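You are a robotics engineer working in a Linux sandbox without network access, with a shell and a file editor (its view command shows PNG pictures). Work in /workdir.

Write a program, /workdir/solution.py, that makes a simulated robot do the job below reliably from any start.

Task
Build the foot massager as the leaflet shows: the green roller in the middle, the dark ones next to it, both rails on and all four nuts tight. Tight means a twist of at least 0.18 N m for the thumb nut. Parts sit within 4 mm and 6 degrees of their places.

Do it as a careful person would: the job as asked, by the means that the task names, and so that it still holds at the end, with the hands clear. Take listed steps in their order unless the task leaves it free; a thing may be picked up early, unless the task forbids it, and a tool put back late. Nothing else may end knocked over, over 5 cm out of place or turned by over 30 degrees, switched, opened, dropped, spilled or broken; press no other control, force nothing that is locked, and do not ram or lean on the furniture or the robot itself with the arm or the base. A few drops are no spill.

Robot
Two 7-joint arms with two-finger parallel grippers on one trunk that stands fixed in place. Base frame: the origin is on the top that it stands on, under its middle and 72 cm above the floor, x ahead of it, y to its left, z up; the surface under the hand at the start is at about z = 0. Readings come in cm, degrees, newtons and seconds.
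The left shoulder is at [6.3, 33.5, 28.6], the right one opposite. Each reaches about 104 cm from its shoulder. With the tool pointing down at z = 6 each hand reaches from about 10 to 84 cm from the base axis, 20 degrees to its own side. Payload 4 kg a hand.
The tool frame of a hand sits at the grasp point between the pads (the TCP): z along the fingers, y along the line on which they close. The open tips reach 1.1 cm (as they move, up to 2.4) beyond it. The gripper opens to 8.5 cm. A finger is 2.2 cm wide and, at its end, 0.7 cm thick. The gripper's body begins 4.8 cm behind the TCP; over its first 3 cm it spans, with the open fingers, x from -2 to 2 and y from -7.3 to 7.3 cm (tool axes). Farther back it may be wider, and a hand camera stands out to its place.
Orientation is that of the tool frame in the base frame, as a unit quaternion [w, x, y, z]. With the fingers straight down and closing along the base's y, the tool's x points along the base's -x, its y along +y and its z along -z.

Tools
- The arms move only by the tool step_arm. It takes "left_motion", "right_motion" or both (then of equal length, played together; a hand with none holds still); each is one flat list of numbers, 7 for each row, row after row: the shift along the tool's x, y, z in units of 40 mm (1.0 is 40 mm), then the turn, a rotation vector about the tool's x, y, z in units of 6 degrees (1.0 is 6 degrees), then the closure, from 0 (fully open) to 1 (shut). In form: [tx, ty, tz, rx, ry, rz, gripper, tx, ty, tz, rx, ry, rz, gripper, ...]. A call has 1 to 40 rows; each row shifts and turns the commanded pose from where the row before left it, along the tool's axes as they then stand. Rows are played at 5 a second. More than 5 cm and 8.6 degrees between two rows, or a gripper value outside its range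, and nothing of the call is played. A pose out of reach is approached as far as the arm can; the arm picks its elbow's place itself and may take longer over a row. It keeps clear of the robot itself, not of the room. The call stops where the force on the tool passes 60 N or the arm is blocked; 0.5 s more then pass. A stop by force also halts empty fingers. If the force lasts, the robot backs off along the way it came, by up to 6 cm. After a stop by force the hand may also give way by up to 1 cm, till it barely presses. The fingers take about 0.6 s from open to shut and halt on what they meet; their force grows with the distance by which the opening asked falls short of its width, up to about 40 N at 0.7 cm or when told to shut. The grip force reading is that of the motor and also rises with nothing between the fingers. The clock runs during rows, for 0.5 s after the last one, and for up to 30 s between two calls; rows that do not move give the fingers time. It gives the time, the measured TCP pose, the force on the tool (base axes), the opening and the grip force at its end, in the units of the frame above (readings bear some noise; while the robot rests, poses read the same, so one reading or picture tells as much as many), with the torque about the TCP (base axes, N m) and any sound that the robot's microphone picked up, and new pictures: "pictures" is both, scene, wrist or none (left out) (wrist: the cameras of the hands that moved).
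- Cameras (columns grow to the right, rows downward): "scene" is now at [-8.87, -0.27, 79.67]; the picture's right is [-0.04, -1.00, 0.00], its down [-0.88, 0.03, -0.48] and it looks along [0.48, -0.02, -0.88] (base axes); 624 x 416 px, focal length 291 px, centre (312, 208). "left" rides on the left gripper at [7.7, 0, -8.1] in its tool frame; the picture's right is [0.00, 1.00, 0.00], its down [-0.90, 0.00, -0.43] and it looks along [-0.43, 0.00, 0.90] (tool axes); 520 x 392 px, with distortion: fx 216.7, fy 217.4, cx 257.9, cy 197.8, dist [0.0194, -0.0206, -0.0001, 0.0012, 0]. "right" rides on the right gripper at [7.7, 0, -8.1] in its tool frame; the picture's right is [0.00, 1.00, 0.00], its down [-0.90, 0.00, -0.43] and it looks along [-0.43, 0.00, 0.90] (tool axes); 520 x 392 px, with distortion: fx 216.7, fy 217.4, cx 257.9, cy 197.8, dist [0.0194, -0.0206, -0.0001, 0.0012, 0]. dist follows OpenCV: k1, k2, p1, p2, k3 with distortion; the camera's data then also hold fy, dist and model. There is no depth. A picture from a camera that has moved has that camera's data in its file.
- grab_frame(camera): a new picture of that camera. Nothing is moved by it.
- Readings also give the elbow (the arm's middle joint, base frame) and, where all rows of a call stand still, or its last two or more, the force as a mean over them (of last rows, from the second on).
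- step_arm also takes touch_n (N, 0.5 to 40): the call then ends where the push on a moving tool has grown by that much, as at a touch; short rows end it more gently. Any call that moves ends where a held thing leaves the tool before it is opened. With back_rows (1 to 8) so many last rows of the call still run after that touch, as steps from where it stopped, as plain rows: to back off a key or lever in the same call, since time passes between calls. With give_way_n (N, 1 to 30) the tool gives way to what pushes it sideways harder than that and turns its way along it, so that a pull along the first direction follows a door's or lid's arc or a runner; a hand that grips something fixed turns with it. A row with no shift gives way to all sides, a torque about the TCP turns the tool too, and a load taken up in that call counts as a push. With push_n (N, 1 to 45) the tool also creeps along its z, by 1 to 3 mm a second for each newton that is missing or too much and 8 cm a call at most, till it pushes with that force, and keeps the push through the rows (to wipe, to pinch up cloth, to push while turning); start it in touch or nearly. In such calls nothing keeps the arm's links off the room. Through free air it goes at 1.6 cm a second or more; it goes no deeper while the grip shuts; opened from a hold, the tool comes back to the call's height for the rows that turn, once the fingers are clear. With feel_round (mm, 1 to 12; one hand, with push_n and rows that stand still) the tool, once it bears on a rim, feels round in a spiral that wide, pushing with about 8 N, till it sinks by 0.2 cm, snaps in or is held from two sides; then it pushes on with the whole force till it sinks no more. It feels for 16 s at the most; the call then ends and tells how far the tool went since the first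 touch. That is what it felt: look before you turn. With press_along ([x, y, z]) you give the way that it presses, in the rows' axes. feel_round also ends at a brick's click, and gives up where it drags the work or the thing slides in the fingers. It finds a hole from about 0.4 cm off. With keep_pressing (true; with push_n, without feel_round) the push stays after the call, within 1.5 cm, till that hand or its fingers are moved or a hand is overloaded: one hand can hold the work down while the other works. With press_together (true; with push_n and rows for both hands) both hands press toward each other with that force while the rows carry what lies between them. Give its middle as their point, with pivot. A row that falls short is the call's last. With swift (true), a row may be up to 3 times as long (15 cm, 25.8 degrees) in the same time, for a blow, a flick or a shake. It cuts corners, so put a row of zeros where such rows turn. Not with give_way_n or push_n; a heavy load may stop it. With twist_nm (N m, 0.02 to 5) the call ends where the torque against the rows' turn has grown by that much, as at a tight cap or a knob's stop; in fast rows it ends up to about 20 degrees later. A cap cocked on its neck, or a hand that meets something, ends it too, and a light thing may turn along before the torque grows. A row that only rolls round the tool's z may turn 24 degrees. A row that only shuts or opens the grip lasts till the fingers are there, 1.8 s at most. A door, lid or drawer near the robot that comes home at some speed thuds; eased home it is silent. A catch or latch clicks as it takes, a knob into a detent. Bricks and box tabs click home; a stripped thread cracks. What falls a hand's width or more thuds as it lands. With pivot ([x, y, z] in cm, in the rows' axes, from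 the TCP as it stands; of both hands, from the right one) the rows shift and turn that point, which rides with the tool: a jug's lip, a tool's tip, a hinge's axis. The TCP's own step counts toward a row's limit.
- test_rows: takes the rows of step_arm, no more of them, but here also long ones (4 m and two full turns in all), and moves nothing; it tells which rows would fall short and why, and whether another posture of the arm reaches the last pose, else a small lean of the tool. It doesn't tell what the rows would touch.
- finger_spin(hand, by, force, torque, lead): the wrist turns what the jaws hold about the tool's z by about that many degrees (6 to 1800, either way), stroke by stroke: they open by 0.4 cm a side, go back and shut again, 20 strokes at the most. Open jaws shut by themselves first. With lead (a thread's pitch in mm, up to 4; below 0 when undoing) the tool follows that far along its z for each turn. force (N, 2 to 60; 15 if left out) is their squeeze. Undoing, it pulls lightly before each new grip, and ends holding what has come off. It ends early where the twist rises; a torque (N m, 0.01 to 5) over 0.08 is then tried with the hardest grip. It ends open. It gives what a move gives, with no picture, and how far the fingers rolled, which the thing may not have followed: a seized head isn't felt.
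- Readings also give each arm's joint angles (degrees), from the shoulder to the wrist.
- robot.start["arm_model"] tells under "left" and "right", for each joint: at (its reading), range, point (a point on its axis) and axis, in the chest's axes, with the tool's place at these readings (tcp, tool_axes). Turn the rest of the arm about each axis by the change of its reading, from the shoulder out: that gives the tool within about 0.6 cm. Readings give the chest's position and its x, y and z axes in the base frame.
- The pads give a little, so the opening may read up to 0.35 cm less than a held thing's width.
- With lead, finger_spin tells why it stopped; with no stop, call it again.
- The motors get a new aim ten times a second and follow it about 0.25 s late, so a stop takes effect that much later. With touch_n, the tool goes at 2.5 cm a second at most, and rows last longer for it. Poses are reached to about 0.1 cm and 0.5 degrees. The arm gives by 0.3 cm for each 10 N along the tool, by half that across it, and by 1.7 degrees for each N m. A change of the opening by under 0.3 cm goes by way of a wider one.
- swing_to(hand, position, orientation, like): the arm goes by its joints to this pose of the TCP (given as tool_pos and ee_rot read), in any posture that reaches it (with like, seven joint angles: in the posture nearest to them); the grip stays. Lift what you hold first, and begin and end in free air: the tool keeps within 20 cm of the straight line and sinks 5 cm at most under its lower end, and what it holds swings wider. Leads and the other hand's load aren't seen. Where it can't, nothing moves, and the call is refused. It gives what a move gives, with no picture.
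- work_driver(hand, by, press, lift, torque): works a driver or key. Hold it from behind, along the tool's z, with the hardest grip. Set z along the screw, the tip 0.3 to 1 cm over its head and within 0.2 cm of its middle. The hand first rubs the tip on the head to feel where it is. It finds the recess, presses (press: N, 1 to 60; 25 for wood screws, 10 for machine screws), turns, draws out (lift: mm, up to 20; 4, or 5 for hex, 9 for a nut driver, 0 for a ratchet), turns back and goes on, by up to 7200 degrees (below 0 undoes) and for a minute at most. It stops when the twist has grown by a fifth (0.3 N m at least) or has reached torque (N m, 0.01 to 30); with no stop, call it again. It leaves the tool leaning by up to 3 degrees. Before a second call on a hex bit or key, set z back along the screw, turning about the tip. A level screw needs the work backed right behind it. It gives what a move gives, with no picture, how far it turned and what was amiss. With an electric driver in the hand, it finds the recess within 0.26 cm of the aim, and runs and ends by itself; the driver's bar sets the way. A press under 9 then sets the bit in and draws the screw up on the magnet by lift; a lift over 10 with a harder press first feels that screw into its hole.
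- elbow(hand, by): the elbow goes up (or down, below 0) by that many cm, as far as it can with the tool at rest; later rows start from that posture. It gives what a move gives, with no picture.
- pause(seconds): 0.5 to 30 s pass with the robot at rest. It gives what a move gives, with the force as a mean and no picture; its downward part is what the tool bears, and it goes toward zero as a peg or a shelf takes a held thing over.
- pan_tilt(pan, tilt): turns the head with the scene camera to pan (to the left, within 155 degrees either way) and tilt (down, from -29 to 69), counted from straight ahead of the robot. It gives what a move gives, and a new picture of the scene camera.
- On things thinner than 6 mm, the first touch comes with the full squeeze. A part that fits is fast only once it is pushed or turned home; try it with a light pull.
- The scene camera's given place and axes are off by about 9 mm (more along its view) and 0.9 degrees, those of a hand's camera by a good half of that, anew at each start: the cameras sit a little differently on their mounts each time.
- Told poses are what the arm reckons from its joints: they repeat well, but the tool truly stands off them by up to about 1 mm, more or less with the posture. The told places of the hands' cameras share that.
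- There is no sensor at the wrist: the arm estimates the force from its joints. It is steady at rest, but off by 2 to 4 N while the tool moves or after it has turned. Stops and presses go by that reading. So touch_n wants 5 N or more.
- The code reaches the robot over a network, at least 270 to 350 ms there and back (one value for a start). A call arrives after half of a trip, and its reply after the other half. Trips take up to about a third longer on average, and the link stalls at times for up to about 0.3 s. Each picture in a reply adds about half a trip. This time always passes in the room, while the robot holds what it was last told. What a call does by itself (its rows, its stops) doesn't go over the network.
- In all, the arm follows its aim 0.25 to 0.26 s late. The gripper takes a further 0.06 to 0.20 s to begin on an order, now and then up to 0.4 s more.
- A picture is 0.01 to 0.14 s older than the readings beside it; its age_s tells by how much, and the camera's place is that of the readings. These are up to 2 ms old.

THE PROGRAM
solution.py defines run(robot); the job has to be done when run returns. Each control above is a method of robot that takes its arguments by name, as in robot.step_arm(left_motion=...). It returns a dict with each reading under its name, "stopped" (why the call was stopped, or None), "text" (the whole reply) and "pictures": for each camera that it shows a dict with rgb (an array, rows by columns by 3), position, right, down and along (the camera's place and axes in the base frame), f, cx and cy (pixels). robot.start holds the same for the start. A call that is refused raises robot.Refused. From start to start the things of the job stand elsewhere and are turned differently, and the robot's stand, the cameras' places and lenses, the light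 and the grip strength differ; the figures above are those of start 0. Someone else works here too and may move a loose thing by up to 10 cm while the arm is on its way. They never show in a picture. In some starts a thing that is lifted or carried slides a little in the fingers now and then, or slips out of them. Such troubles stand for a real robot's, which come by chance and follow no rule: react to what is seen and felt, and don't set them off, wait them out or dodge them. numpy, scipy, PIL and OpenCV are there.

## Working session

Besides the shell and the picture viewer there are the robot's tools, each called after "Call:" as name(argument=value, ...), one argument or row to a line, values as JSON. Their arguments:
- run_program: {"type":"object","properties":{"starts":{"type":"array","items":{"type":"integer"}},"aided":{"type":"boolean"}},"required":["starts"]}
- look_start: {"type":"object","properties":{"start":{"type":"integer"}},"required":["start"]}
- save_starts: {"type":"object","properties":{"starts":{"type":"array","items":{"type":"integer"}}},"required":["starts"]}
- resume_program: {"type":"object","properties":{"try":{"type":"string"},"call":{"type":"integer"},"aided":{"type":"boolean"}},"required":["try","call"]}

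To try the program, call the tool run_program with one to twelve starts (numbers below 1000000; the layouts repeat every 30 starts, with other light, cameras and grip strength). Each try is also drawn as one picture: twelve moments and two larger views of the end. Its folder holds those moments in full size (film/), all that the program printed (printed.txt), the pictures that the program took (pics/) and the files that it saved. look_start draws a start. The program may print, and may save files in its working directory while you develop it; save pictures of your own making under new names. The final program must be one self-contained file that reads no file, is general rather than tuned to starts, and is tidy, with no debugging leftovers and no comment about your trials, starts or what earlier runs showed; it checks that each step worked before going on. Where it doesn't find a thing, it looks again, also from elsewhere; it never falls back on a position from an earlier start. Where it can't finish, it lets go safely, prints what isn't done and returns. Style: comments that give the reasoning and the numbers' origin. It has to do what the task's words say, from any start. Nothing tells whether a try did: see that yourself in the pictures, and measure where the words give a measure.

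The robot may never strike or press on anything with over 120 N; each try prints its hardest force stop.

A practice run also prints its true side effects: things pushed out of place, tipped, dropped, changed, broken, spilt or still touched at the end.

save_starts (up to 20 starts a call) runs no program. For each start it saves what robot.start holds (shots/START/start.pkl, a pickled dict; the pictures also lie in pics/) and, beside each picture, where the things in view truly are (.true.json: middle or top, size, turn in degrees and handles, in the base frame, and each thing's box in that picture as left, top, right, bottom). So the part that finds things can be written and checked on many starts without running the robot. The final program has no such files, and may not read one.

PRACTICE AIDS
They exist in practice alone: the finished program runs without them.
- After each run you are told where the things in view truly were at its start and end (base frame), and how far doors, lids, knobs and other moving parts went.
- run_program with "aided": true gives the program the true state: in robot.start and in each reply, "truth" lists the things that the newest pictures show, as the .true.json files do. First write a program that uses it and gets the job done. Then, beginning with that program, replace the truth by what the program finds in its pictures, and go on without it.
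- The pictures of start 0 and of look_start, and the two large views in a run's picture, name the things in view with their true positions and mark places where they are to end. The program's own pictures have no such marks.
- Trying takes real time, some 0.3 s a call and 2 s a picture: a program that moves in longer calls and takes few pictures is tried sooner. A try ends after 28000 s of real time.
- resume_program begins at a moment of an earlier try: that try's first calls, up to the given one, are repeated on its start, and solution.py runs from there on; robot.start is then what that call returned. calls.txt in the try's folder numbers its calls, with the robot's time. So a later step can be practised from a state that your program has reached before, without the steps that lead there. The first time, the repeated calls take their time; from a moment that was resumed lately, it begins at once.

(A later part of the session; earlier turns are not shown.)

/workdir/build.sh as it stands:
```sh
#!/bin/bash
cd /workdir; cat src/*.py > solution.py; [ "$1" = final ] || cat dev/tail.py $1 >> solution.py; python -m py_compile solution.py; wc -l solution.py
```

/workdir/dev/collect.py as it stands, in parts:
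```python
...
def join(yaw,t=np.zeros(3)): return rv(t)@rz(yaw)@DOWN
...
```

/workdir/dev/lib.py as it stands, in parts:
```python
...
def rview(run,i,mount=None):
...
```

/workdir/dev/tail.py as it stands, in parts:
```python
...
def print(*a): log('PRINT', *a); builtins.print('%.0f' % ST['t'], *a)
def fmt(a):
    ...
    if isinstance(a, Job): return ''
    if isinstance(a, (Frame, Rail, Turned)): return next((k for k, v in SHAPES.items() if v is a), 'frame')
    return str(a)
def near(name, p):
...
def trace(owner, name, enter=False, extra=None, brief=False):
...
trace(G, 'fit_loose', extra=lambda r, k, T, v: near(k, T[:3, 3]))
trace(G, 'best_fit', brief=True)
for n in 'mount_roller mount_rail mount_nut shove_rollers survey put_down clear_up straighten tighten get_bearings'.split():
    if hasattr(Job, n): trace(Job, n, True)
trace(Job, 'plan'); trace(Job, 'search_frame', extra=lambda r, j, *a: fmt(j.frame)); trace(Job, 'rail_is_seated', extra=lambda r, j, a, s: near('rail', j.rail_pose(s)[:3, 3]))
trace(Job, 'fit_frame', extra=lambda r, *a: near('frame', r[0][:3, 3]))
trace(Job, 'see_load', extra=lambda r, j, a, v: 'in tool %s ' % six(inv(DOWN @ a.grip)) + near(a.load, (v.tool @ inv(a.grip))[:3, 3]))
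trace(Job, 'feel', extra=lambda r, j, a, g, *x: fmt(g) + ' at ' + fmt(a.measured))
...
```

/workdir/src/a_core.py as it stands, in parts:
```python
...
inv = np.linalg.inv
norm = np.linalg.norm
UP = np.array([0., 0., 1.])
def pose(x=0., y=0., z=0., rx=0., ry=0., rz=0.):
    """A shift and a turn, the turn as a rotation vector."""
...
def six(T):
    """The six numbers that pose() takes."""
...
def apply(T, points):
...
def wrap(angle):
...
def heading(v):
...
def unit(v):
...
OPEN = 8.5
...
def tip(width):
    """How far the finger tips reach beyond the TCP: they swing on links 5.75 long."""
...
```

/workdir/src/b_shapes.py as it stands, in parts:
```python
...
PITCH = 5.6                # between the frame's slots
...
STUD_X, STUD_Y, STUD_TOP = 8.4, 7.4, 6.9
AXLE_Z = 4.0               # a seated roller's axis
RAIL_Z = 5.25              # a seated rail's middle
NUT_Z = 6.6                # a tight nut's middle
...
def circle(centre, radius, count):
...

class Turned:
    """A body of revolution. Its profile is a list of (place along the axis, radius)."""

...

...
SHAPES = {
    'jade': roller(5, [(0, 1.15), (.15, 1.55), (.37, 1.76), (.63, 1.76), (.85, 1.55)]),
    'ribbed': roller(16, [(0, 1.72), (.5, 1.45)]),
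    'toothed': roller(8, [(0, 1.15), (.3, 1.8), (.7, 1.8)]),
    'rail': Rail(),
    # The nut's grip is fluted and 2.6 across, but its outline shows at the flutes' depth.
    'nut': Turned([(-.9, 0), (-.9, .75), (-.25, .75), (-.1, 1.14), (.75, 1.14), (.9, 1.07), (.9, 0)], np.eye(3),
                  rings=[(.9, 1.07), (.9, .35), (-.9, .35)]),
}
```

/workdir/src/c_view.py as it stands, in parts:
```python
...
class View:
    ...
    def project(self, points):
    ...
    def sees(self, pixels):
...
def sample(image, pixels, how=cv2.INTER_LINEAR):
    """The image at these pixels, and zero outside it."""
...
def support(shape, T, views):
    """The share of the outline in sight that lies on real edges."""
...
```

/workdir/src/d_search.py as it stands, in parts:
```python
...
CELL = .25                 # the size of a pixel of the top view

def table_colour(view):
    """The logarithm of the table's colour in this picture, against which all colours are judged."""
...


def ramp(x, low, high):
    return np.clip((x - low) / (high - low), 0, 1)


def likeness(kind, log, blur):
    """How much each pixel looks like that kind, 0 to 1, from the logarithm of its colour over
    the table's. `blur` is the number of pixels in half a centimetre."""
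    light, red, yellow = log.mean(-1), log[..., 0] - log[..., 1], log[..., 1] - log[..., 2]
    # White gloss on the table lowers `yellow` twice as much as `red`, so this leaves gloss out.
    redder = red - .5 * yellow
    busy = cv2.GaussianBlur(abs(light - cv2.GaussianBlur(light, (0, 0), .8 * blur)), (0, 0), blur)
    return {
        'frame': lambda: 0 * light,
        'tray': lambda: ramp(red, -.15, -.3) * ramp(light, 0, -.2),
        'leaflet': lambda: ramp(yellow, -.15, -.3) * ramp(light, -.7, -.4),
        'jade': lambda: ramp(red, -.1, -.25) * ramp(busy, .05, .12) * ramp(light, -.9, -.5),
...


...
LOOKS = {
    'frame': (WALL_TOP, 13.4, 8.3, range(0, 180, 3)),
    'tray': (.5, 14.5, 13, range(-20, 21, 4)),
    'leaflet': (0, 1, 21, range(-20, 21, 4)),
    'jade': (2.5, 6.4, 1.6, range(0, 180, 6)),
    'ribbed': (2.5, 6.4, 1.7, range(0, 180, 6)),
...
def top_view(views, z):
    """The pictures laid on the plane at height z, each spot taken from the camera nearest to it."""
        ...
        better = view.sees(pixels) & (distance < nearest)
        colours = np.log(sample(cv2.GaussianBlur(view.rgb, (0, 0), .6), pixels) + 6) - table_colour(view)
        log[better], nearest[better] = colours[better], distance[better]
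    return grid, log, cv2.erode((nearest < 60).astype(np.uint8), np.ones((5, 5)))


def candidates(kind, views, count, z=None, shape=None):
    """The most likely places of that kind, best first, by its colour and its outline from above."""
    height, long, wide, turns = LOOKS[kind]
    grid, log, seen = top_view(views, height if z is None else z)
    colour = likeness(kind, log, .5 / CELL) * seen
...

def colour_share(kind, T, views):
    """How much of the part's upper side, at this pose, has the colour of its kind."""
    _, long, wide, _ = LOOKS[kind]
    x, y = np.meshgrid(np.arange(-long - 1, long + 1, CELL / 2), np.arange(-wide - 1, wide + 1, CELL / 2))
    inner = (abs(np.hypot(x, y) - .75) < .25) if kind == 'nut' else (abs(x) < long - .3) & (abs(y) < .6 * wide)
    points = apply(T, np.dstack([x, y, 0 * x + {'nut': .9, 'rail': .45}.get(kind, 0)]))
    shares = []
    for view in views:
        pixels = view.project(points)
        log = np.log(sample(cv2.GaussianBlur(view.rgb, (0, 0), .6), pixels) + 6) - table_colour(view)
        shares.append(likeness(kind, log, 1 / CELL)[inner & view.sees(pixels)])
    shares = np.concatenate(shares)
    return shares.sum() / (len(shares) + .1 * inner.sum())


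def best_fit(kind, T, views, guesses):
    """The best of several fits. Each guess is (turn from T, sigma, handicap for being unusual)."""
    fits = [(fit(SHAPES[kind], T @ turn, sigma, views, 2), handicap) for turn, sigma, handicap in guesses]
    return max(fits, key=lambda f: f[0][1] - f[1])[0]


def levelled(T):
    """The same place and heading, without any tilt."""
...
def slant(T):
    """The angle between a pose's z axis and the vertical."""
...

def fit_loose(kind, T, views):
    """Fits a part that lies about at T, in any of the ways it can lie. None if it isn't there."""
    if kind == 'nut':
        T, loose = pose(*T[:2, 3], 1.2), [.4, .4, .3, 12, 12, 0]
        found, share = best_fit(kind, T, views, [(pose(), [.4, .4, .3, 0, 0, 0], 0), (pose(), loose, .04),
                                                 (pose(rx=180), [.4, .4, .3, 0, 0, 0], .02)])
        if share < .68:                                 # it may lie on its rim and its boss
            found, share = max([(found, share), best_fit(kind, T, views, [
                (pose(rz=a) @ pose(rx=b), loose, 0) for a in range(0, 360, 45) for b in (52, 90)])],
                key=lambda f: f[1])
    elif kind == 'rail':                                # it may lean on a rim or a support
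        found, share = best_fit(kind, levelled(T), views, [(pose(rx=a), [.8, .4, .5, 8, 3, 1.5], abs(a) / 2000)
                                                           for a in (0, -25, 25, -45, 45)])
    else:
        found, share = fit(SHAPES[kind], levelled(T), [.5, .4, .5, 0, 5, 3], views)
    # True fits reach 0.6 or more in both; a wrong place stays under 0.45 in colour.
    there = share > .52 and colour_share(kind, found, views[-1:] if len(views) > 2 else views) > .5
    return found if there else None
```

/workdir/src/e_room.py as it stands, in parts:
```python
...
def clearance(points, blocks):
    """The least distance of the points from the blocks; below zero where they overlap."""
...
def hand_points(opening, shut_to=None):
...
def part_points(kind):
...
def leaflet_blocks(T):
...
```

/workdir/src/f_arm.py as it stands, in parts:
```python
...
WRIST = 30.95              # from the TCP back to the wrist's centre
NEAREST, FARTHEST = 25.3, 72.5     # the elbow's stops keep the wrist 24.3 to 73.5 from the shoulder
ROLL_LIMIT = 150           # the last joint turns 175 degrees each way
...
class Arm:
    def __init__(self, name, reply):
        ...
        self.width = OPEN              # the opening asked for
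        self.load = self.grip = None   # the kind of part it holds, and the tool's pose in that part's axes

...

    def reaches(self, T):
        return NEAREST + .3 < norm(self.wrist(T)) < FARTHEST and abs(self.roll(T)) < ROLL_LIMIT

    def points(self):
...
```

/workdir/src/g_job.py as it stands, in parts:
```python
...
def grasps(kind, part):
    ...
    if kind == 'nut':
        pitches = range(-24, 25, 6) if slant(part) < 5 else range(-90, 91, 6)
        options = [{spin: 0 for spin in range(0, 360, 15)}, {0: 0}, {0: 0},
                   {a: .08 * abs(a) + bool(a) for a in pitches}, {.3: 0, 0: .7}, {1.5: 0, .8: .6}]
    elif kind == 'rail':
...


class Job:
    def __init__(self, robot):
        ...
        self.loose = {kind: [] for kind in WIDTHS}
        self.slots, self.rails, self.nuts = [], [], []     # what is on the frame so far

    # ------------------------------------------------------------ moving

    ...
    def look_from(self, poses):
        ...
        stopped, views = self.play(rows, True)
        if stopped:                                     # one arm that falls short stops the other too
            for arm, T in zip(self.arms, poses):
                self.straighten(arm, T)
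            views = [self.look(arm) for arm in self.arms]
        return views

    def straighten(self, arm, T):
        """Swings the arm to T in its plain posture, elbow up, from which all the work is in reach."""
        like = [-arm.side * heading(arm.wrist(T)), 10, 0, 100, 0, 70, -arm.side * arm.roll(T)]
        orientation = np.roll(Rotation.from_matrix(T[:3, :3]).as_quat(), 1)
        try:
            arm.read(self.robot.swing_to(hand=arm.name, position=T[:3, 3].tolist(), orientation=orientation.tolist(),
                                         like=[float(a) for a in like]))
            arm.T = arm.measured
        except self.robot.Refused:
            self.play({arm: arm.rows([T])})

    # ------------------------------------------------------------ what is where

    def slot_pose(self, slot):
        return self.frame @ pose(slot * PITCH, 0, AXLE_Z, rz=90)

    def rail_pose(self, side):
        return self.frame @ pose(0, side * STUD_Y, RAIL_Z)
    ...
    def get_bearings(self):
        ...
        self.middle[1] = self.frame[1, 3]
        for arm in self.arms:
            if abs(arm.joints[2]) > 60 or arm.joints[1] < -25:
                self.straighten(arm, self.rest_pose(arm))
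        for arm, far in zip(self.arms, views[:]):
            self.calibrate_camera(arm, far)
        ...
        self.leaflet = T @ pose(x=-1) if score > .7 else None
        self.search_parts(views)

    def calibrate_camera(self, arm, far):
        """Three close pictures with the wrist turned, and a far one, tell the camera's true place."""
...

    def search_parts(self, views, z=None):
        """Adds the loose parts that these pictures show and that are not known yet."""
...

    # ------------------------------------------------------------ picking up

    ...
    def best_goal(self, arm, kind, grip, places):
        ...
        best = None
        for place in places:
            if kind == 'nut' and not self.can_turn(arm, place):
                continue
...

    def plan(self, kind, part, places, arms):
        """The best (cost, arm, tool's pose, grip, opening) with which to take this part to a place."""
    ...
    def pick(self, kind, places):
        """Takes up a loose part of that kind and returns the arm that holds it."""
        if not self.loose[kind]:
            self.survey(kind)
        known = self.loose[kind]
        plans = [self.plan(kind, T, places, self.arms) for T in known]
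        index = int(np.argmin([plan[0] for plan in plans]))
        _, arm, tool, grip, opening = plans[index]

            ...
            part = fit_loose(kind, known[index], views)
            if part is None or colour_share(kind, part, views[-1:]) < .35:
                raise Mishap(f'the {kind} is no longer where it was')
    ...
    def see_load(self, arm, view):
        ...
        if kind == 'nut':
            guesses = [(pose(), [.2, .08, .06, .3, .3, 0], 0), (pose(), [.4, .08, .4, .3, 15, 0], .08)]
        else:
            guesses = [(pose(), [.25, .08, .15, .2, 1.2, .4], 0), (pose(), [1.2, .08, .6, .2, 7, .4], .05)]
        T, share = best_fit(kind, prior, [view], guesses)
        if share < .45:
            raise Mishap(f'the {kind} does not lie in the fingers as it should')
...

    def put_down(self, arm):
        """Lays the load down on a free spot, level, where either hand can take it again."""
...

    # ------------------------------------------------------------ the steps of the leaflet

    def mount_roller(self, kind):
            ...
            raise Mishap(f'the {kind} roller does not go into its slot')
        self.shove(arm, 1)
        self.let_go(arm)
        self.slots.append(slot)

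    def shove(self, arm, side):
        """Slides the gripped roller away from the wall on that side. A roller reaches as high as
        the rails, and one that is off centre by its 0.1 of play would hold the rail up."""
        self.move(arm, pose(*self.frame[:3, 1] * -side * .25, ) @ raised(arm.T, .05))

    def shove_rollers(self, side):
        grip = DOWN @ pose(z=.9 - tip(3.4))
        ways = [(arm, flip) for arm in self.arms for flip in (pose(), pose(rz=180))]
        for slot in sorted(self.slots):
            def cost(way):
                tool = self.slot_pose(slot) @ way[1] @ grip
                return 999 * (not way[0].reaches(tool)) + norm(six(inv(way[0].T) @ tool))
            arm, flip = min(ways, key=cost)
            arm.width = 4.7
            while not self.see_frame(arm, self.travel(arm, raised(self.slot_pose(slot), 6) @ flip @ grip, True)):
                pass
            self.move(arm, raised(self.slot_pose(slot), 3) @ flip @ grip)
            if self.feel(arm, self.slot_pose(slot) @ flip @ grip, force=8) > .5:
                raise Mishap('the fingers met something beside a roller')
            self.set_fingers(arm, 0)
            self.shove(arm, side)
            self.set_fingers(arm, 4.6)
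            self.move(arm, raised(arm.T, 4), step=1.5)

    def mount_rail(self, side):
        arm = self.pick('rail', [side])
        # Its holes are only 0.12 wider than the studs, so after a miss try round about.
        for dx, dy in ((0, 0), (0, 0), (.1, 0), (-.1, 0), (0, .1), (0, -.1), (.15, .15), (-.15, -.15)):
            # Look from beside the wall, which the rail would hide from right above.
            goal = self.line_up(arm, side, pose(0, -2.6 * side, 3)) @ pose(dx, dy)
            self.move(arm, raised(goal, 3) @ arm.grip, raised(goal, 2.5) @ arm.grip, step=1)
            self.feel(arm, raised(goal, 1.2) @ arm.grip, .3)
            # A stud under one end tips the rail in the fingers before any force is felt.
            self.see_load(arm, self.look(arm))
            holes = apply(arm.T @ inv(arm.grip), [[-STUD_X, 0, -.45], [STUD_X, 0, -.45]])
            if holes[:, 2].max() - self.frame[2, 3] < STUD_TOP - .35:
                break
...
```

View /workdir/v/b.png

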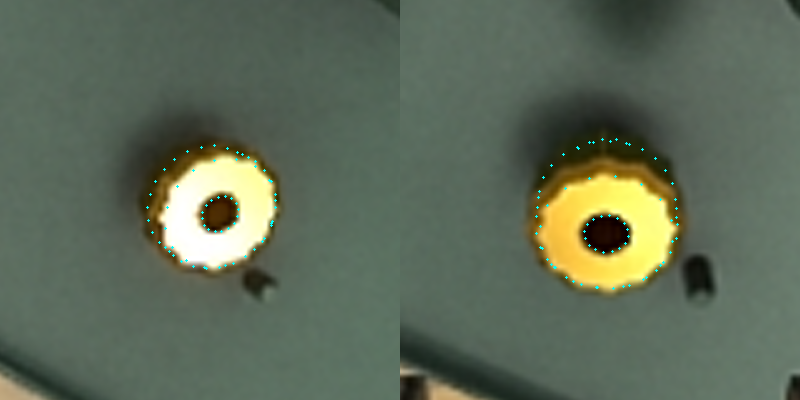

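```bash
cd /workdir && python - <<'E'
import re
def sub(f,a,b,n=1):
    s=open(f).read(); assert s.count(a)>=1,(f,a); open(f,'w').write(s.replace(a,b) if n==0 else s.replace(a,b,n))
# shapes
sub('src/b_shapes.py',"rings=[(.9, 1.07), (.9, .35), (-.9, .35)]),\n}\n","rings=[(.9, 1.07), (.9, .38), (-.9, .38)]),\n}\n")
sub('src/b_shapes.py',"class Turned:",'''class Hole:
    """The mouth of a nut's hole, 0.82 wide. From close by it is far sharper than the fluted rim."""

    def outline(self, eye):
        return circle([0, 0, .9 * np.sign(eye[2])], .41, 32)


class Turned:''')
# colours
s=open('src/d_search.py').read()
a=s.index('def table_colour'); b=s.index('def likeness')
s=s[:a]+'''def ramp(x, low, high):
    return np.clip((x - low) / (high - low), 0, 1)


def colours(view, pixels):
    """The logarithm of these pixels' colours over the table's, which takes out the light's cast."""
    log = np.log(view.rgb[view.clear > 0] + 6)
    red, yellow = log[:, 0] - log[:, 1], log[:, 1] - log[:, 2]
    wood = (red > .08) & (red < .45) & (yellow > .2) & (yellow < .7) & (log[:, 0] > 4.4)
    rgb = sample(cv2.GaussianBlur(view.rgb, (0, 0), .6), pixels)
    burnt_out = .4 * ramp(rgb.min(-1, keepdims=True), 190, 240)     # brighter than it can read
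    return np.log(rgb + 6) + burnt_out - np.median(log[wood] if wood.any() else log, 0)


'''+s[b:]
s=s.replace('''        colours = np.log(sample(cv2.GaussianBlur(view.rgb, (0, 0), .6), pixels) + 6) - table_colour(view)
        log[better], nearest[better] = colours[better], distance[better]''','''        log[better], nearest[better] = colours(view, pixels)[better], distance[better]''')
s=s.replace('''def candidates(kind, views, count, z=None, shape=None):
    """The most likely places of that kind, best first, by its colour and its outline from above."""''','''def candidates(kind, views, count, rise=0, shape=None):
    """The most likely places of that kind, best first, by its colour and its outline from above.
    `rise` is how much higher than on the table it is looked for."""''')
s=s.replace("top_view(views, height if z is None else z)","top_view(views, height + rise)")
a=s.index('def colour_share'); b=s.index('def best_fit')
s=s[:a]+'''def colour_share(kind, T, views):
    """How much of the part, at this pose, has the colour of its kind, in the picture that shows it best."""
    _, long, wide, _ = LOOKS[kind]
    x, y = np.meshgrid(np.arange(-long - 1, long + 1, CELL / 2), np.arange(-wide - 1, wide + 1, CELL / 2))
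    inner = (abs(np.hypot(x, y) - .75) < .25) if kind == 'nut' else (abs(x) < long - .3) & (abs(y) < .6 * wide)
    face = levelled(T) if kind == 'nut' else T
    points = apply(face, np.dstack([x, y, 0 * x + {'nut': .9 * abs(T[2, 2]), 'rail': .45}.get(kind, 0)]))
    shares = []
    for view in views:
        pixels = view.project(points)
        seen = likeness(kind, colours(view, pixels), 1 / CELL)[inner & view.sees(pixels)]
        shares.append(seen.sum() / (len(seen) + .1 * inner.sum()))
    return max(shares)


'''+s[b:]
s=s.replace("T, loose = pose(*T[:2, 3], 1.2), [.4, .4, .3, 12, 12, 0]","T, loose = pose(*T[:3, 3]), [.4, .4, .3, 12, 12, 0]")
s=s.replace('''def best_fit(kind, T, views, guesses):''','''def best_fit(shape, T, views, guesses):''').replace("fit(SHAPES[kind], T @ turn, sigma, views, 2)","fit(shape, T @ turn, sigma, views, 2)")
a=s.index('def fit_loose')
s=s[:a]+'''def fit_loose(kind, T, views):
    """Fits a part that lies about at T, in any of the ways it can lie. None if it isn't there."""
    shape = SHAPES[kind]
    if kind == 'nut':
        T, flat, tipped = pose(*T[:3, 3]), [.4, .4, .3, 0, 0, 0], [.4, .4, .3, 12, 12, 0]
        found, share = best_fit(shape, T, views, [(pose(), flat, 0), (pose(), tipped, .04), (pose(rx=180), flat, .02)])
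        if share < .68:                                 # it may lie on its rim, or on its rim and its boss
            guesses = [(pose(rz=a) @ pose(rx=b), tipped, 0) for a in range(0, 360, 45) for b in (52, 90)]
            found, share = max((found, share), best_fit(shape, T, views, guesses), key=lambda f: f[1])
    elif kind == 'rail':                                # it may lean on a rim or a support
        guesses = [(pose(rx=a), [.8, .4, .5, 8, 3, 1.5], abs(a) / 2000) for a in (0, -25, 25, -45, 45)]
        found, share = best_fit(shape, levelled(T), views, guesses)
    else:
        found, share = fit(shape, levelled(T), [.5, .4, .5, 0, 5, 3], views)
    # True fits reach 0.6 or more in both; a wrong place stays under 0.45 in colour.
    there = share > .52 and colour_share(kind, found, views) > .5
    still_there = support(shape, found, views[-1:]) > .4 and (
        kind == 'nut' or colour_share(kind, found, views[-1:]) > .35)
    return found if there and still_there else None
'''
open('src/d_search.py','w').write(s)
# arm
sub('src/f_arm.py',"NEAREST, FARTHEST =","UPPER_ARM, FOREARM = 42.1, 31.4\nNEAREST, FARTHEST =")
sub('src/f_arm.py','''    def reaches(self, T):
        return NEAREST + .3 < norm(self.wrist(T)) < FARTHEST and abs(self.roll(T)) < ROLL_LIMIT
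''','''    def bend(self, T):
        """The angle between the forearm and the tool in this pose, with the elbow up."""
        wrist = self.wrist(T)
        along, reach = unit(wrist), norm(wrist)
        drop = np.arccos((reach ** 2 + FOREARM ** 2 - UPPER_ARM ** 2) / (2 * reach * FOREARM))
        forearm = np.cos(drop) * along + np.sin(drop) * unit(along * along[2] - UP)
        return np.degrees(np.arccos(np.clip(forearm @ T[:3, 2], -1, 1)))

    def reaches(self, T):
        # The wrist bends by 117 degrees at most, and when it is straight its two rolls whirl.
        return (NEAREST + .3 < norm(self.wrist(T)) < FARTHEST and abs(self.roll(T)) < ROLL_LIMIT
                and 10 < self.bend(T) < 112)

    def is_twisted(self):
        """Whether the upper arm has rolled so far that the first joint may run into its stop."""
        return abs(self.joints[2]) > 45 or self.joints[1] < -15
''')
sub('src/f_arm.py',"self.load = self.grip = None   # the kind of part it holds, and the tool's pose in that part's axes","self.load = self.grip = None   # the kind of part it holds, and the tool's pose in that part's axes")
E
cat > /tmp/edit.py <<'E'
s=open('/workdir/src/g_job.py').read()
def sub(a,b):
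    global s
    assert s.count(a)==1,(s.count(a),a); s=s.replace(a,b)
def between(a,b,new):
    global s
    i=s.index(a); j=s.index(b,i) if b else len(s); s=s[:i]+new+s[j:]
sub('''        pitches = range(-24, 25, 6) if slant(part) < 5 else range(-90, 91, 6)
        options = [{spin: 0 for spin in range(0, 360, 15)}, {0: 0}, {0: 0},
''','''        # One that has fallen over is gripped at a slant, so as to stand it up by slanting the other way.
        upright = slant(part) < 12
        pitches = range(-24, 25, 6) if upright else range(-144, 145, 6)
        options = [{spin: 0 for spin in range(0, 360, 15)}, {0: 0}, {0: 0} if upright else {0: 0, -.5: .3, .5: .3},
''')
sub('''        self.slots, self.rails, self.nuts = [], [], []     # what is on the frame so far
''','''        self.slots, self.rails, self.nuts = [], [], []     # what is on the frame so far
        self.flat, self.tight = [], []                     # the rails and nuts that passed their checks
''')
between('''        if stopped:                                     # one arm''','''    # ------------------------------------------------------------ what is where''','''        if stopped:                                     # one arm that falls short stops the other too
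            for arm, T in zip(self.arms, poses):
                self.straighten(arm)
                self.play({arm: arm.rows([T])})
            views = [self.look(arm) for arm in self.arms]
        return views

    def straighten(self, arm):
        """Brings the arm back to its plain posture, from which all the work is in reach.
        It first goes to where its upper arm stands upright and can roll without swinging the hand."""
        bearing = 20 * arm.side
        upright, T = (hand_at(*apply(pose(rz=bearing), [reach, 0, 0])[:2] + arm.shoulder[:2], 28, bearing)
                      for reach in (30, 37))
        self.play({arm: arm.rows([raised(arm.T, max(0, 20 - arm.T[2, 3])), upright])})
        orientation = np.roll(Rotation.from_matrix(T[:3, :3]).as_quat(), 1)
        try:
            arm.read(self.robot.swing_to(hand=arm.name, position=T[:3, 3].tolist(), orientation=orientation.tolist(),
                                         like=[-20., 10., 0., 103., 0., 67., 0.]))
            arm.T = arm.measured
        except self.robot.Refused as refusal:
            print(f'The {arm.name} arm keeps its posture: {refusal}')

''')
sub('''        for arm in self.arms:
            if abs(arm.joints[2]) > 60 or arm.joints[1] < -25:
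                self.straighten(arm, self.rest_pose(arm))
''','''        self.untwist()
''')
sub('''    # ------------------------------------------------------------ what is where''','''    def untwist(self):
        for arm in self.arms:
            if arm.is_twisted():
                self.straighten(arm)

    # ------------------------------------------------------------ what is where''')
between('''    def search_parts''','''    # ------------------------------------------------------------ picking up''','''    def is_on_frame(self, T):
        return (abs(apply(inv(self.frame), T[:3, 3])[:2]) < [16, 11]).all()

    def search_parts(self, views, kinds, rise=0):
        """Adds the loose parts that these pictures show and that are not known yet."""
        for view in views:
            self.hide_leaflet(view)
        for kind in kinds:
            known, wanted = self.loose[kind], self.missing(kind)
            mounted = [T for name, T in self.mounted() if name == kind]

            def is_new(T):
                return all(norm(T[:3, 3] - other[:3, 3]) > 1.8 for other in known + mounted)

            if len(known) == wanted:
                continue
            for score, T in candidates(kind, views, wanted + len(mounted) + 2, rise):
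                if len(known) < wanted and score > .45 and is_new(T) and (self.is_on_frame(T) or not rise):
                    sigma = {'rail': [1, .4, .6, 12, 4, 1.5], 'nut': [.3, .3, .3, 3, 3, 0]}.get(
                        kind, [.5, .4, .5, 0, 5, 3]) * np.array([1, 1, 2, 1, 2, 1] if rise else 1)
                    T, share = fit(SHAPES[kind], raised(T, -.7 * (kind == 'nut')), sigma, views, 2)
                    if share > .52 and is_new(T) and colour_share(kind, T, views) > .5:
                        known.append(T)

    def survey(self, kind):
        """Looks the table over afresh, from more and more places, until all parts of that kind are found."""
        self.loose = {name: [] for name in WIDTHS}
        for number, poses in enumerate(self.outlooks()):
            views = self.look_from(poses)
            if number == 0:
                self.search_frame(views)
            self.search_parts(views, WIDTHS)
            if number:                                  # a part that fell may lie on the frame
                self.search_parts(views, [kind], rise=4)
            if len(self.loose[kind]) == self.missing(kind):
                break
        if not self.loose[kind]:
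            raise Mishap(f'no loose {kind} is to be seen')

    def see_frame(self, arm, view):
        """Fits the frame in a close picture; moves that follow are then free of the arm's own error."""
        T, share = self.fit_frame([view], raised(self.frame, -self.frame[2, 3]), [.25, .25, .06, .15, .15, .6])
        if share > .55:
            self.frame = levelled(T)
            return True
        other = self.arms[arm is self.arms[0]]
        views = [self.move(arm, raised(arm.T, 26 - arm.T[2, 3]), look=True), self.look(other)]
        if not self.search_frame(views):
            raise Mishap('the frame is not where it was')
        return False

''')
sub("        self.search_parts(views)\n\n    def calibrate_camera","        self.search_parts(views, WIDTHS)\n\n    def calibrate_camera")
between('''        for place in places:
            if kind == 'nut' and not self.can_turn''','''    def plan(''','''        if slant(grip) < 130:                           # the hand would lie almost on the work
            return None
        for place in places:
            for cost, T in self.goals(kind, place):
                tool = T @ grip
                cost += abs(arm.roll(tool)) / 150 + .02 * abs(T[1, 3] - arm.shoulder[1])
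                if (best is None or cost < best[0]) and arm.reaches(tool) and arm.reaches(raised(tool, 4)):
                    if self.leaflet is None or clearance(apply(tool, hand_points(OPEN)),
                                                         leaflet_blocks(self.leaflet)) > 1:
                        best = cost, place, T
        return best

''')
sub('''        if not self.loose[kind]:
            self.survey(kind)
        known = self.loose[kind]
        plans = [self.plan(kind, T, places, self.arms) for T in known]
        index = int(np.argmin([plan[0] for plan in plans]))
''','''        if len(self.loose[kind]) < self.missing(kind):
            self.survey(kind)
        known = self.loose[kind]
        plans = [self.plan(kind, T, places, self.arms) for T in known]
        # One that lies on the frame is in the way of the others, so it goes first.
        index = int(np.argmin([plan[0] - 50 * self.is_on_frame(T) for plan, T in zip(plans, known)]))
''')
sub("if part is None or colour_share(kind, part, views[-1:]) < .35:","if part is None:")
sub('''            guesses = [(pose(), [.2, .08, .06, .3, .3, 0], 0), (pose(), [.4, .08, .4, .3, 15, 0], .08)]
        else:
            guesses = [(pose(), [.25, .08, .15, .2, 1.2, .4], 0), (pose(), [1.2, .08, .6, .2, 7, .4], .05)]
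        T, share = best_fit(kind, prior, [view], guesses)
''','''            shape, sigmas = Hole(), ([.2, .08, .03, .3, 2, 0], [.4, .08, .4, .3, 15, 0])
        else:
            shape, sigmas = SHAPES[kind], ([.25, .08, .15, .2, 1.2, .4], [1.2, .08, .6, .2, 7, .4])
        T, share = best_fit(shape, prior, [view], [(pose(), sigmas[0], 0), (pose(), sigmas[1], .05)])
''')
between('''    def put_down(''','''    # ------------------------------------------------------------ the steps''','''    def free_spot(self, arm):
        """The nearest pose in which the load can lie free and be taken again, or None."""
        kind, blocks, floors = arm.load, self.obstacles(), self.floors()
        now = arm.T @ inv(arm.grip)
        hand, part = hand_points(WIDTHS[kind] + 2), part_points(kind)
        x0, y0 = self.middle
        spots = [(x, y, a) for x in np.arange(13, x0 + 10, 2) for y in np.arange(y0 - 44, y0 + 45, 2)
                 for a in range(0, 360, 30)]
        spots.sort(key=lambda s: np.hypot(s[0] - now[0, 3], s[1] - now[1, 3])
                   + abs(wrap(s[2] - heading(now[:, 0]))) / 30)
        # A nut that lay upside down can only be turned onto its rim in one go.
        for tilt in (0, 90, -90, 102, -102) if kind == 'nut' else (0,):
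            if slant(pose(ry=tilt) @ arm.grip) < 120:
                continue
            rest = -apply(pose(ry=tilt), part)[:, 2].min()
            for x, y, a in spots:
                on_tray = any(abs(apply(inv(T), [x, y, 0]))[:2].max() < 13 for T in self.trays.values())
                T = pose(x, y, rest + .5 * on_tray, rz=a) @ pose(ry=tilt)
                plumb = hand_at(x, y, 3, heading(arm.wrist(hand_at(x, y, 3))))
                tool = T @ arm.grip
                if (arm.reaches(tool) and arm.reaches(plumb) and clearance(apply(T, part), blocks) > 1.5
                        and clearance(apply(tool, hand), blocks) > .7 and clearance(apply(tool, hand), floors) > -.3):
                    return T
        return None

    def put_down(self, arm):
        """Lays the load down on a free spot."""
        kind = arm.load
        self.move(arm, raised(arm.T, 3), step=1.5)
        T = self.free_spot(arm)
        if T is None:
            raise Mishap(f'there is no free spot for the {kind}')
        self.travel(arm, raised(T @ arm.grip, 2))
        self.feel(arm, raised(T @ arm.grip, -.6))
        self.let_go(arm, 2)

    def reach_down(self, arm, on_frame, opening):
        """Takes the open fingers down to a pose that is given in the frame's axes."""
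        arm.width = opening
        for _ in range(3):
            if self.see_frame(arm, self.travel(arm, raised(self.frame @ on_frame, 5), look=True)):
                self.move(arm, raised(self.frame @ on_frame, 2.5))
                if self.feel(arm, self.frame @ on_frame, force=8) < .5:
                    return
                break
        raise Mishap('the fingers did not get to their place on the frame')

    def nearest_hand(self, poses):
        """The arm, and that one of these poses in the frame's axes, which take the least moving."""
        ways = [(norm(six(inv(arm.T) @ self.frame @ T) * [1, 1, 1, .1, .1, .1]), arm, T)
                for arm in self.arms for T in poses if arm.reaches(self.frame @ T)]
        if not ways:
            raise Mishap('the frame is out of reach')
        return min(ways, key=lambda way: way[0])[1:]

''')
between('''        self.shove(arm, 1)
''',None,'''        self.shove(arm, 1)
        self.let_go(arm)
        T, share = fit(SHAPES[kind], self.slot_pose(slot), [.3, .3, .4, 0, 3, 2], [self.look(arm)])
        off = six(inv(self.slot_pose(slot)) @ T)
        if share < .5 or norm(off[:3]) > .6 or norm(off[4:]) > 4:
            raise Mishap(f'the {kind} roller does not lie in its slot')
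        self.slots.append(slot)

    def shove(self, arm, side):
        """Slides the gripped roller away from the wall on that side. A roller reaches as high as
        the rails, and one that is off centre by its 0.1 of play would hold the rail up."""
        self.move(arm, pose(*self.frame[:3, 1] * -side * .25) @ raised(arm.T, .05))

    def shove_rollers(self, side):
        grip = DOWN @ pose(z=.9 - tip(WIDTHS['jade']))
        for slot in sorted(self.slots):
            arm, tool = self.nearest_hand([pose(slot * PITCH, 0, AXLE_Z, rz=a) @ grip for a in (90, -90)])
            self.reach_down(arm, tool, 4.7)
            self.set_fingers(arm, 0)
            self.shove(arm, side)
            self.set_fingers(arm, 4.6)
            self.move(arm, raised(arm.T, 4), step=1.5)
        self.shoved_from = side

    def mount_rail(self, side):
        if self.shoved_from != side:
            self.shove_rollers(side)
        arm = self.pick('rail', [side])
        # Its holes are only 0.12 wider than the studs, so after a miss try round about.
        for dx, dy in ((0, 0), (0, 0), (.1, 0), (-.1, 0), (0, .1), (0, -.1), (.15, .15), (-.15, -.15)):
            # Look from beside the wall, which the rail would hide from right above.
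            goal = self.line_up(arm, side, pose(0, -2.6 * side, 3)) @ pose(dx, dy)
            self.move(arm, raised(goal, 3) @ arm.grip, raised(goal, 2.5) @ arm.grip, step=1)
            self.feel(arm, raised(goal, 1.2) @ arm.grip, .3)
            # A stud under one end tips the rail in the fingers before any force is felt.
            self.see_load(arm, self.look(arm))
            holes = apply(arm.T @ inv(arm.grip), [[-STUD_X, 0, -.45], [STUD_X, 0, -.45]])
            if holes[:, 2].max() - self.frame[2, 3] < STUD_TOP - .35:
                break
            self.move(arm, raised(arm.T, 2), step=1)
        else:
            raise Mishap('the rail does not go onto its studs')
        outward = pose(*self.frame[:3, 1] * side * .06)
        self.feel(arm, outward @ raised(arm.T, -.25 - self.height_over(arm, goal)), .3)
        self.let_go(arm, .9)
        self.rails.append(side)

    def check_rail(self, side):
        """Sees that the rail lies flat on its wall. One that does not is put on again."""
        for _ in range(2):
            arm, above = self.nearest_hand([pose(0, side * STUD_Y, RAIL_Z, rz=a) @ pose(-3, 0, 9) @ DOWN
                                            for a in (0, 180)])
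            arm.width = OPEN
            views = [self.travel(arm, self.frame @ pose(y=side * aside) @ above, look=True) for aside in (-7, 3)]
            T, share = fit(SHAPES['rail'], self.rail_pose(side), [.2, .2, .4, 6, 2, .4], views)
            off = six(inv(self.rail_pose(side)) @ T)
            if share > .5 and abs(off[2]) < .27 and abs(off[4]) < 1.5:
                self.flat.append(side)
                return
            if share < .5 or off[2] > 1:                # this is not a roller holding it up
                break
            self.shove_rollers(side)
        self.rails.remove(side)
        raise Mishap('a rail does not lie flat on its wall')

    def gauge_nut(self, arm, stud):
        """Stands the held nut on the rail for a moment. One picture cannot tell how deep it sits in
        the fingers, and that is needed to tell the stud's tip from the start of its thread."""
        inward = pose(x=-4.5 * stud[0])                 # so far that the fingers clear the stud
        goal = self.line_up(arm, stud, inward @ pose(z=2.2))
        spot = self.frame @ inward @ inv(self.frame) @ goal
        self.move(arm, raised(spot, .8) @ arm.grip, step=1)
        if not self.feel(arm, raised(spot, -.8) @ arm.grip, .25):
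            raise Mishap('the nut did not meet the rail')
        arm.grip = pose(z=self.height_over(arm, goal)) @ arm.grip
        self.move(arm, raised(arm.T, 2.2), step=1)

    def mount_nut(self):
        free = [stud for stud in STUDS if stud not in self.nuts]
        arm = self.pick('nut', free)
        found = self.best_goal(arm, 'nut', arm.grip, free)
        if found is None:
            self.put_down(arm)
            return
        stud = found[1]
        for dx, dy in ((0, 0), (.15, 0), (-.15, 0), (0, 0), (0, .15), (0, -.15)):
            if dx == dy == 0:
                self.gauge_nut(arm, stud)
            goal = self.line_up(arm, stud, pose(z=2.2)) @ pose(dx, dy)
            self.move(arm, raised(goal, 1.6) @ arm.grip, step=1)
            self.feel(arm, raised(goal, .2) @ arm.grip, .25)
            # The thread starts 0.6 above the tight place; on the stud's tip the nut is at 1.2.
            if self.height_over(arm, goal) > .85:
                self.play({arm: [arm.still()] * 2}, push_n=8, feel_round=3, press_along=(-arm.T[2, :3]).tolist())
            if self.height_over(arm, goal) < .85:
                self.let_go(arm)
                self.nuts.append(stud)
                return
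            self.move(arm, raised(arm.T, 1), step=1)
        raise Mishap('the nut does not go onto its stud')

    def spin(self, arm, by, **limit):
        """Turns the nut along its thread, whose pitch is 1 mm. Returns whether it came to the torque."""
        reply = self.robot.finger_spin(hand=arm.name, by=by, lead=float(np.sign(by)), **limit)
        arm.read(reply)
        arm.T, arm.width = arm.measured, min(OPEN, arm.opening)
        return 'torque' in (reply['stopped'] or '')

    def nut_height(self, arm, stud):
        """Feels with shut fingers how far the nut is above its tight place."""
        self.move(arm, raised(arm.T, 3), step=1.5)
        self.set_fingers(arm, 0)
        top = NUT_Z + .9 + tip(0)
        self.feel(arm, raised(arm.T, top - .9 - arm.T[2, 3]), .3)
        height = arm.T[2, 3] - top
        self.move(arm, raised(arm.T, 3), step=1.5)
        return height

    def tighten(self, stud):
        grip = pose(stud[0] * STUD_X, stud[1] * STUD_Y, NUT_Z + .4 + tip(WIDTHS['nut']) - .3)
        arm, tool = self.nearest_hand([grip @ pose(rz=a) @ DOWN for a in (0, 90, 180, 270)])
        self.reach_down(arm, tool, 4.2)
        # It has 6.2 turns to go. Strokes that watch the torque are slow, so they come last.
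        self.spin(arm, 1700)
        tight = any(self.spin(arm, 1200, torque=TORQUE) for _ in range(3))
        height = self.nut_height(arm, stud)
        if tight and abs(height) < .3:
            self.tight.append(stud)
            return
        if tight and height > 0:                        # jammed on its thread: undo it
            self.reach_down(arm, tool, 4.2)
            self.spin(arm, -1500)
        if not -.3 < height < .45:
            self.nuts.remove(stud)
        raise Mishap('the nut did not get tight')

    # ------------------------------------------------------------ the whole job

    def steps(self):
        """What is still to do, in the leaflet's order, as (description, method, arguments)."""
        steps = [(f'put in a {kind} roller', self.mount_roller, kind)
                 for slot, kind in ROLLERS.items() if slot not in self.slots]
        for side in (1, -1):
            steps += [('put on a rail', self.mount_rail, side)] * (side not in self.rails)
            steps += [('see that the rail lies flat', self.check_rail, side)] * (side not in self.flat)
        steps += [('tighten a nut', self.tighten, stud) for stud in self.nuts if stud not in self.tight]
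        return steps + [('put on and tighten a nut', self.mount_nut)] * self.missing('nut')

    def clear_up(self):
        """Leaves both hands empty and clear of the work."""
        for arm in self.arms:
            for lay_down in (self.put_down, self.put_down, self.lower):
                try:
                    if arm.load:
                        lay_down(arm)
                except Mishap as mishap:
                    print(f'While clearing up: {mishap}.')
            if arm.T[2, 3] < 15:
                self.set_fingers(arm, min(OPEN, max(arm.opening + 1, 3)))
                self.play({arm: arm.rows([arm.T @ pose(z=-5)], 1.5)})
        self.loose = {kind: [] for kind in WIDTHS}

    def lower(self, arm):
        """Sets the load down right where it is."""
        self.feel(arm, raised(arm.T, -arm.T[2, 3]))
        self.set_fingers(arm, WIDTHS[arm.load] + 2)

    def build(self):
        """Does step after step. After a mishap it clears up, looks again and starts that step over."""
        self.get_bearings()
        fewest, tries = np.inf, 0
        while self.steps() and tries < 10:
            _, step, *arguments = self.steps()[0]
            try:
                self.untwist()
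                step(*arguments)
            except Mishap as mishap:
                print(f'Trying again: {mishap}.')
                self.clear_up()
            left = len(self.steps()) + self.missing('nut')      # a nut that is off has two steps to go
            fewest, tries = min(fewest, left), 0 if left < fewest else tries + 1


def run(robot):
    job = Job(robot)
    try:
        job.build()
    except Mishap as mishap:
        print(f'Giving up: {mishap}.')
        job.clear_up()
    job.look_from([job.rest_pose(arm) for arm in job.arms])
    undone = [step[0] for step in job.steps()]
    print('Not done: ' + '; '.join(undone) + '.' if undone else 'The foot massager is built.')
''')
sub('''        self.flat, self.tight = [], []  ''','''        self.shoved_from = 1                               # the wall that the rollers stand clear of
        self.flat, self.tight = [], []  ''')
sub('''    def spin(self, arm, by''','''    def spin(self, arm, by''')
open('/workdir/src/g_job.py','w').write(s)
E
python /tmp/edit.py && python - <<'E'
s=open('/workdir/dev/tail.py').read()
s=s.replace("'mount_roller mount_rail mount_nut shove_rollers survey put_down clear_up straighten tighten get_bearings'","'mount_roller mount_rail mount_nut shove_rollers survey put_down clear_up straighten tighten get_bearings check_rail gauge_nut lower'")
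s=s.replace("; trace(Job, 'rail_is_seated', extra=lambda r, j, a, s: near('rail', j.rail_pose(s)[:3, 3]))","; trace(Job, 'nut_height', extra=lambda r, j, a, s: near('nut', j.nut_pose(s)[:3, 3])); trace(Job, 'free_spot')")
s=s.replace("if isinstance(a, (Frame, Rail, Turned))","if isinstance(a, dict): return ''\n    if isinstance(a, (Frame, Rail, Turned, Hole))")
s=s.replace("trace(G, 'best_fit', brief=True)","""trace(G, 'best_fit', brief=True)
_fit = fit
def fit(shape, prior, sigma, views, tries=4):
    r = _fit(shape, prior, sigma, views, tries); caller = traceback.extract_stack(limit=2)[0].name
    if caller in ('check_rail', 'mount_roller', 'fit_loose'): log(' fit', caller, fmt(views), six(inv(prior) @ r[0]), '%.2f' % r[1], near('rail' if isinstance(shape, Rail) else 'roller', r[0][:3, 3]))
    return r""")
open('/workdir/dev/tail.py','w').write(s)
E
cat > dev/quick.py <<'E'

def _quick(self, stud):
    log('quick tighten'); self.tight.append(stud)
Job.tighten = _quick
E
./build.sh && cat > /tmp/a.py <<'E'
exec(open('/workdir/dev/lib.py').read())
vs=[rview('015_start0',i) for i in (45,46)]
print(six(fit_loose('nut',pose(26.8,-23.5,1.4),vs)), [colour_share('nut',pose(26.8,-23.65,1.4),[v]) for v in vs])
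E
python /tmp/a.py
```

```text
1516 solution.py
[ 26.8  -23.63   1.39  -0.    -0.    -0.  ] [np.float64(0.49757832228535354), np.float64(0.9090645144684146)]
```

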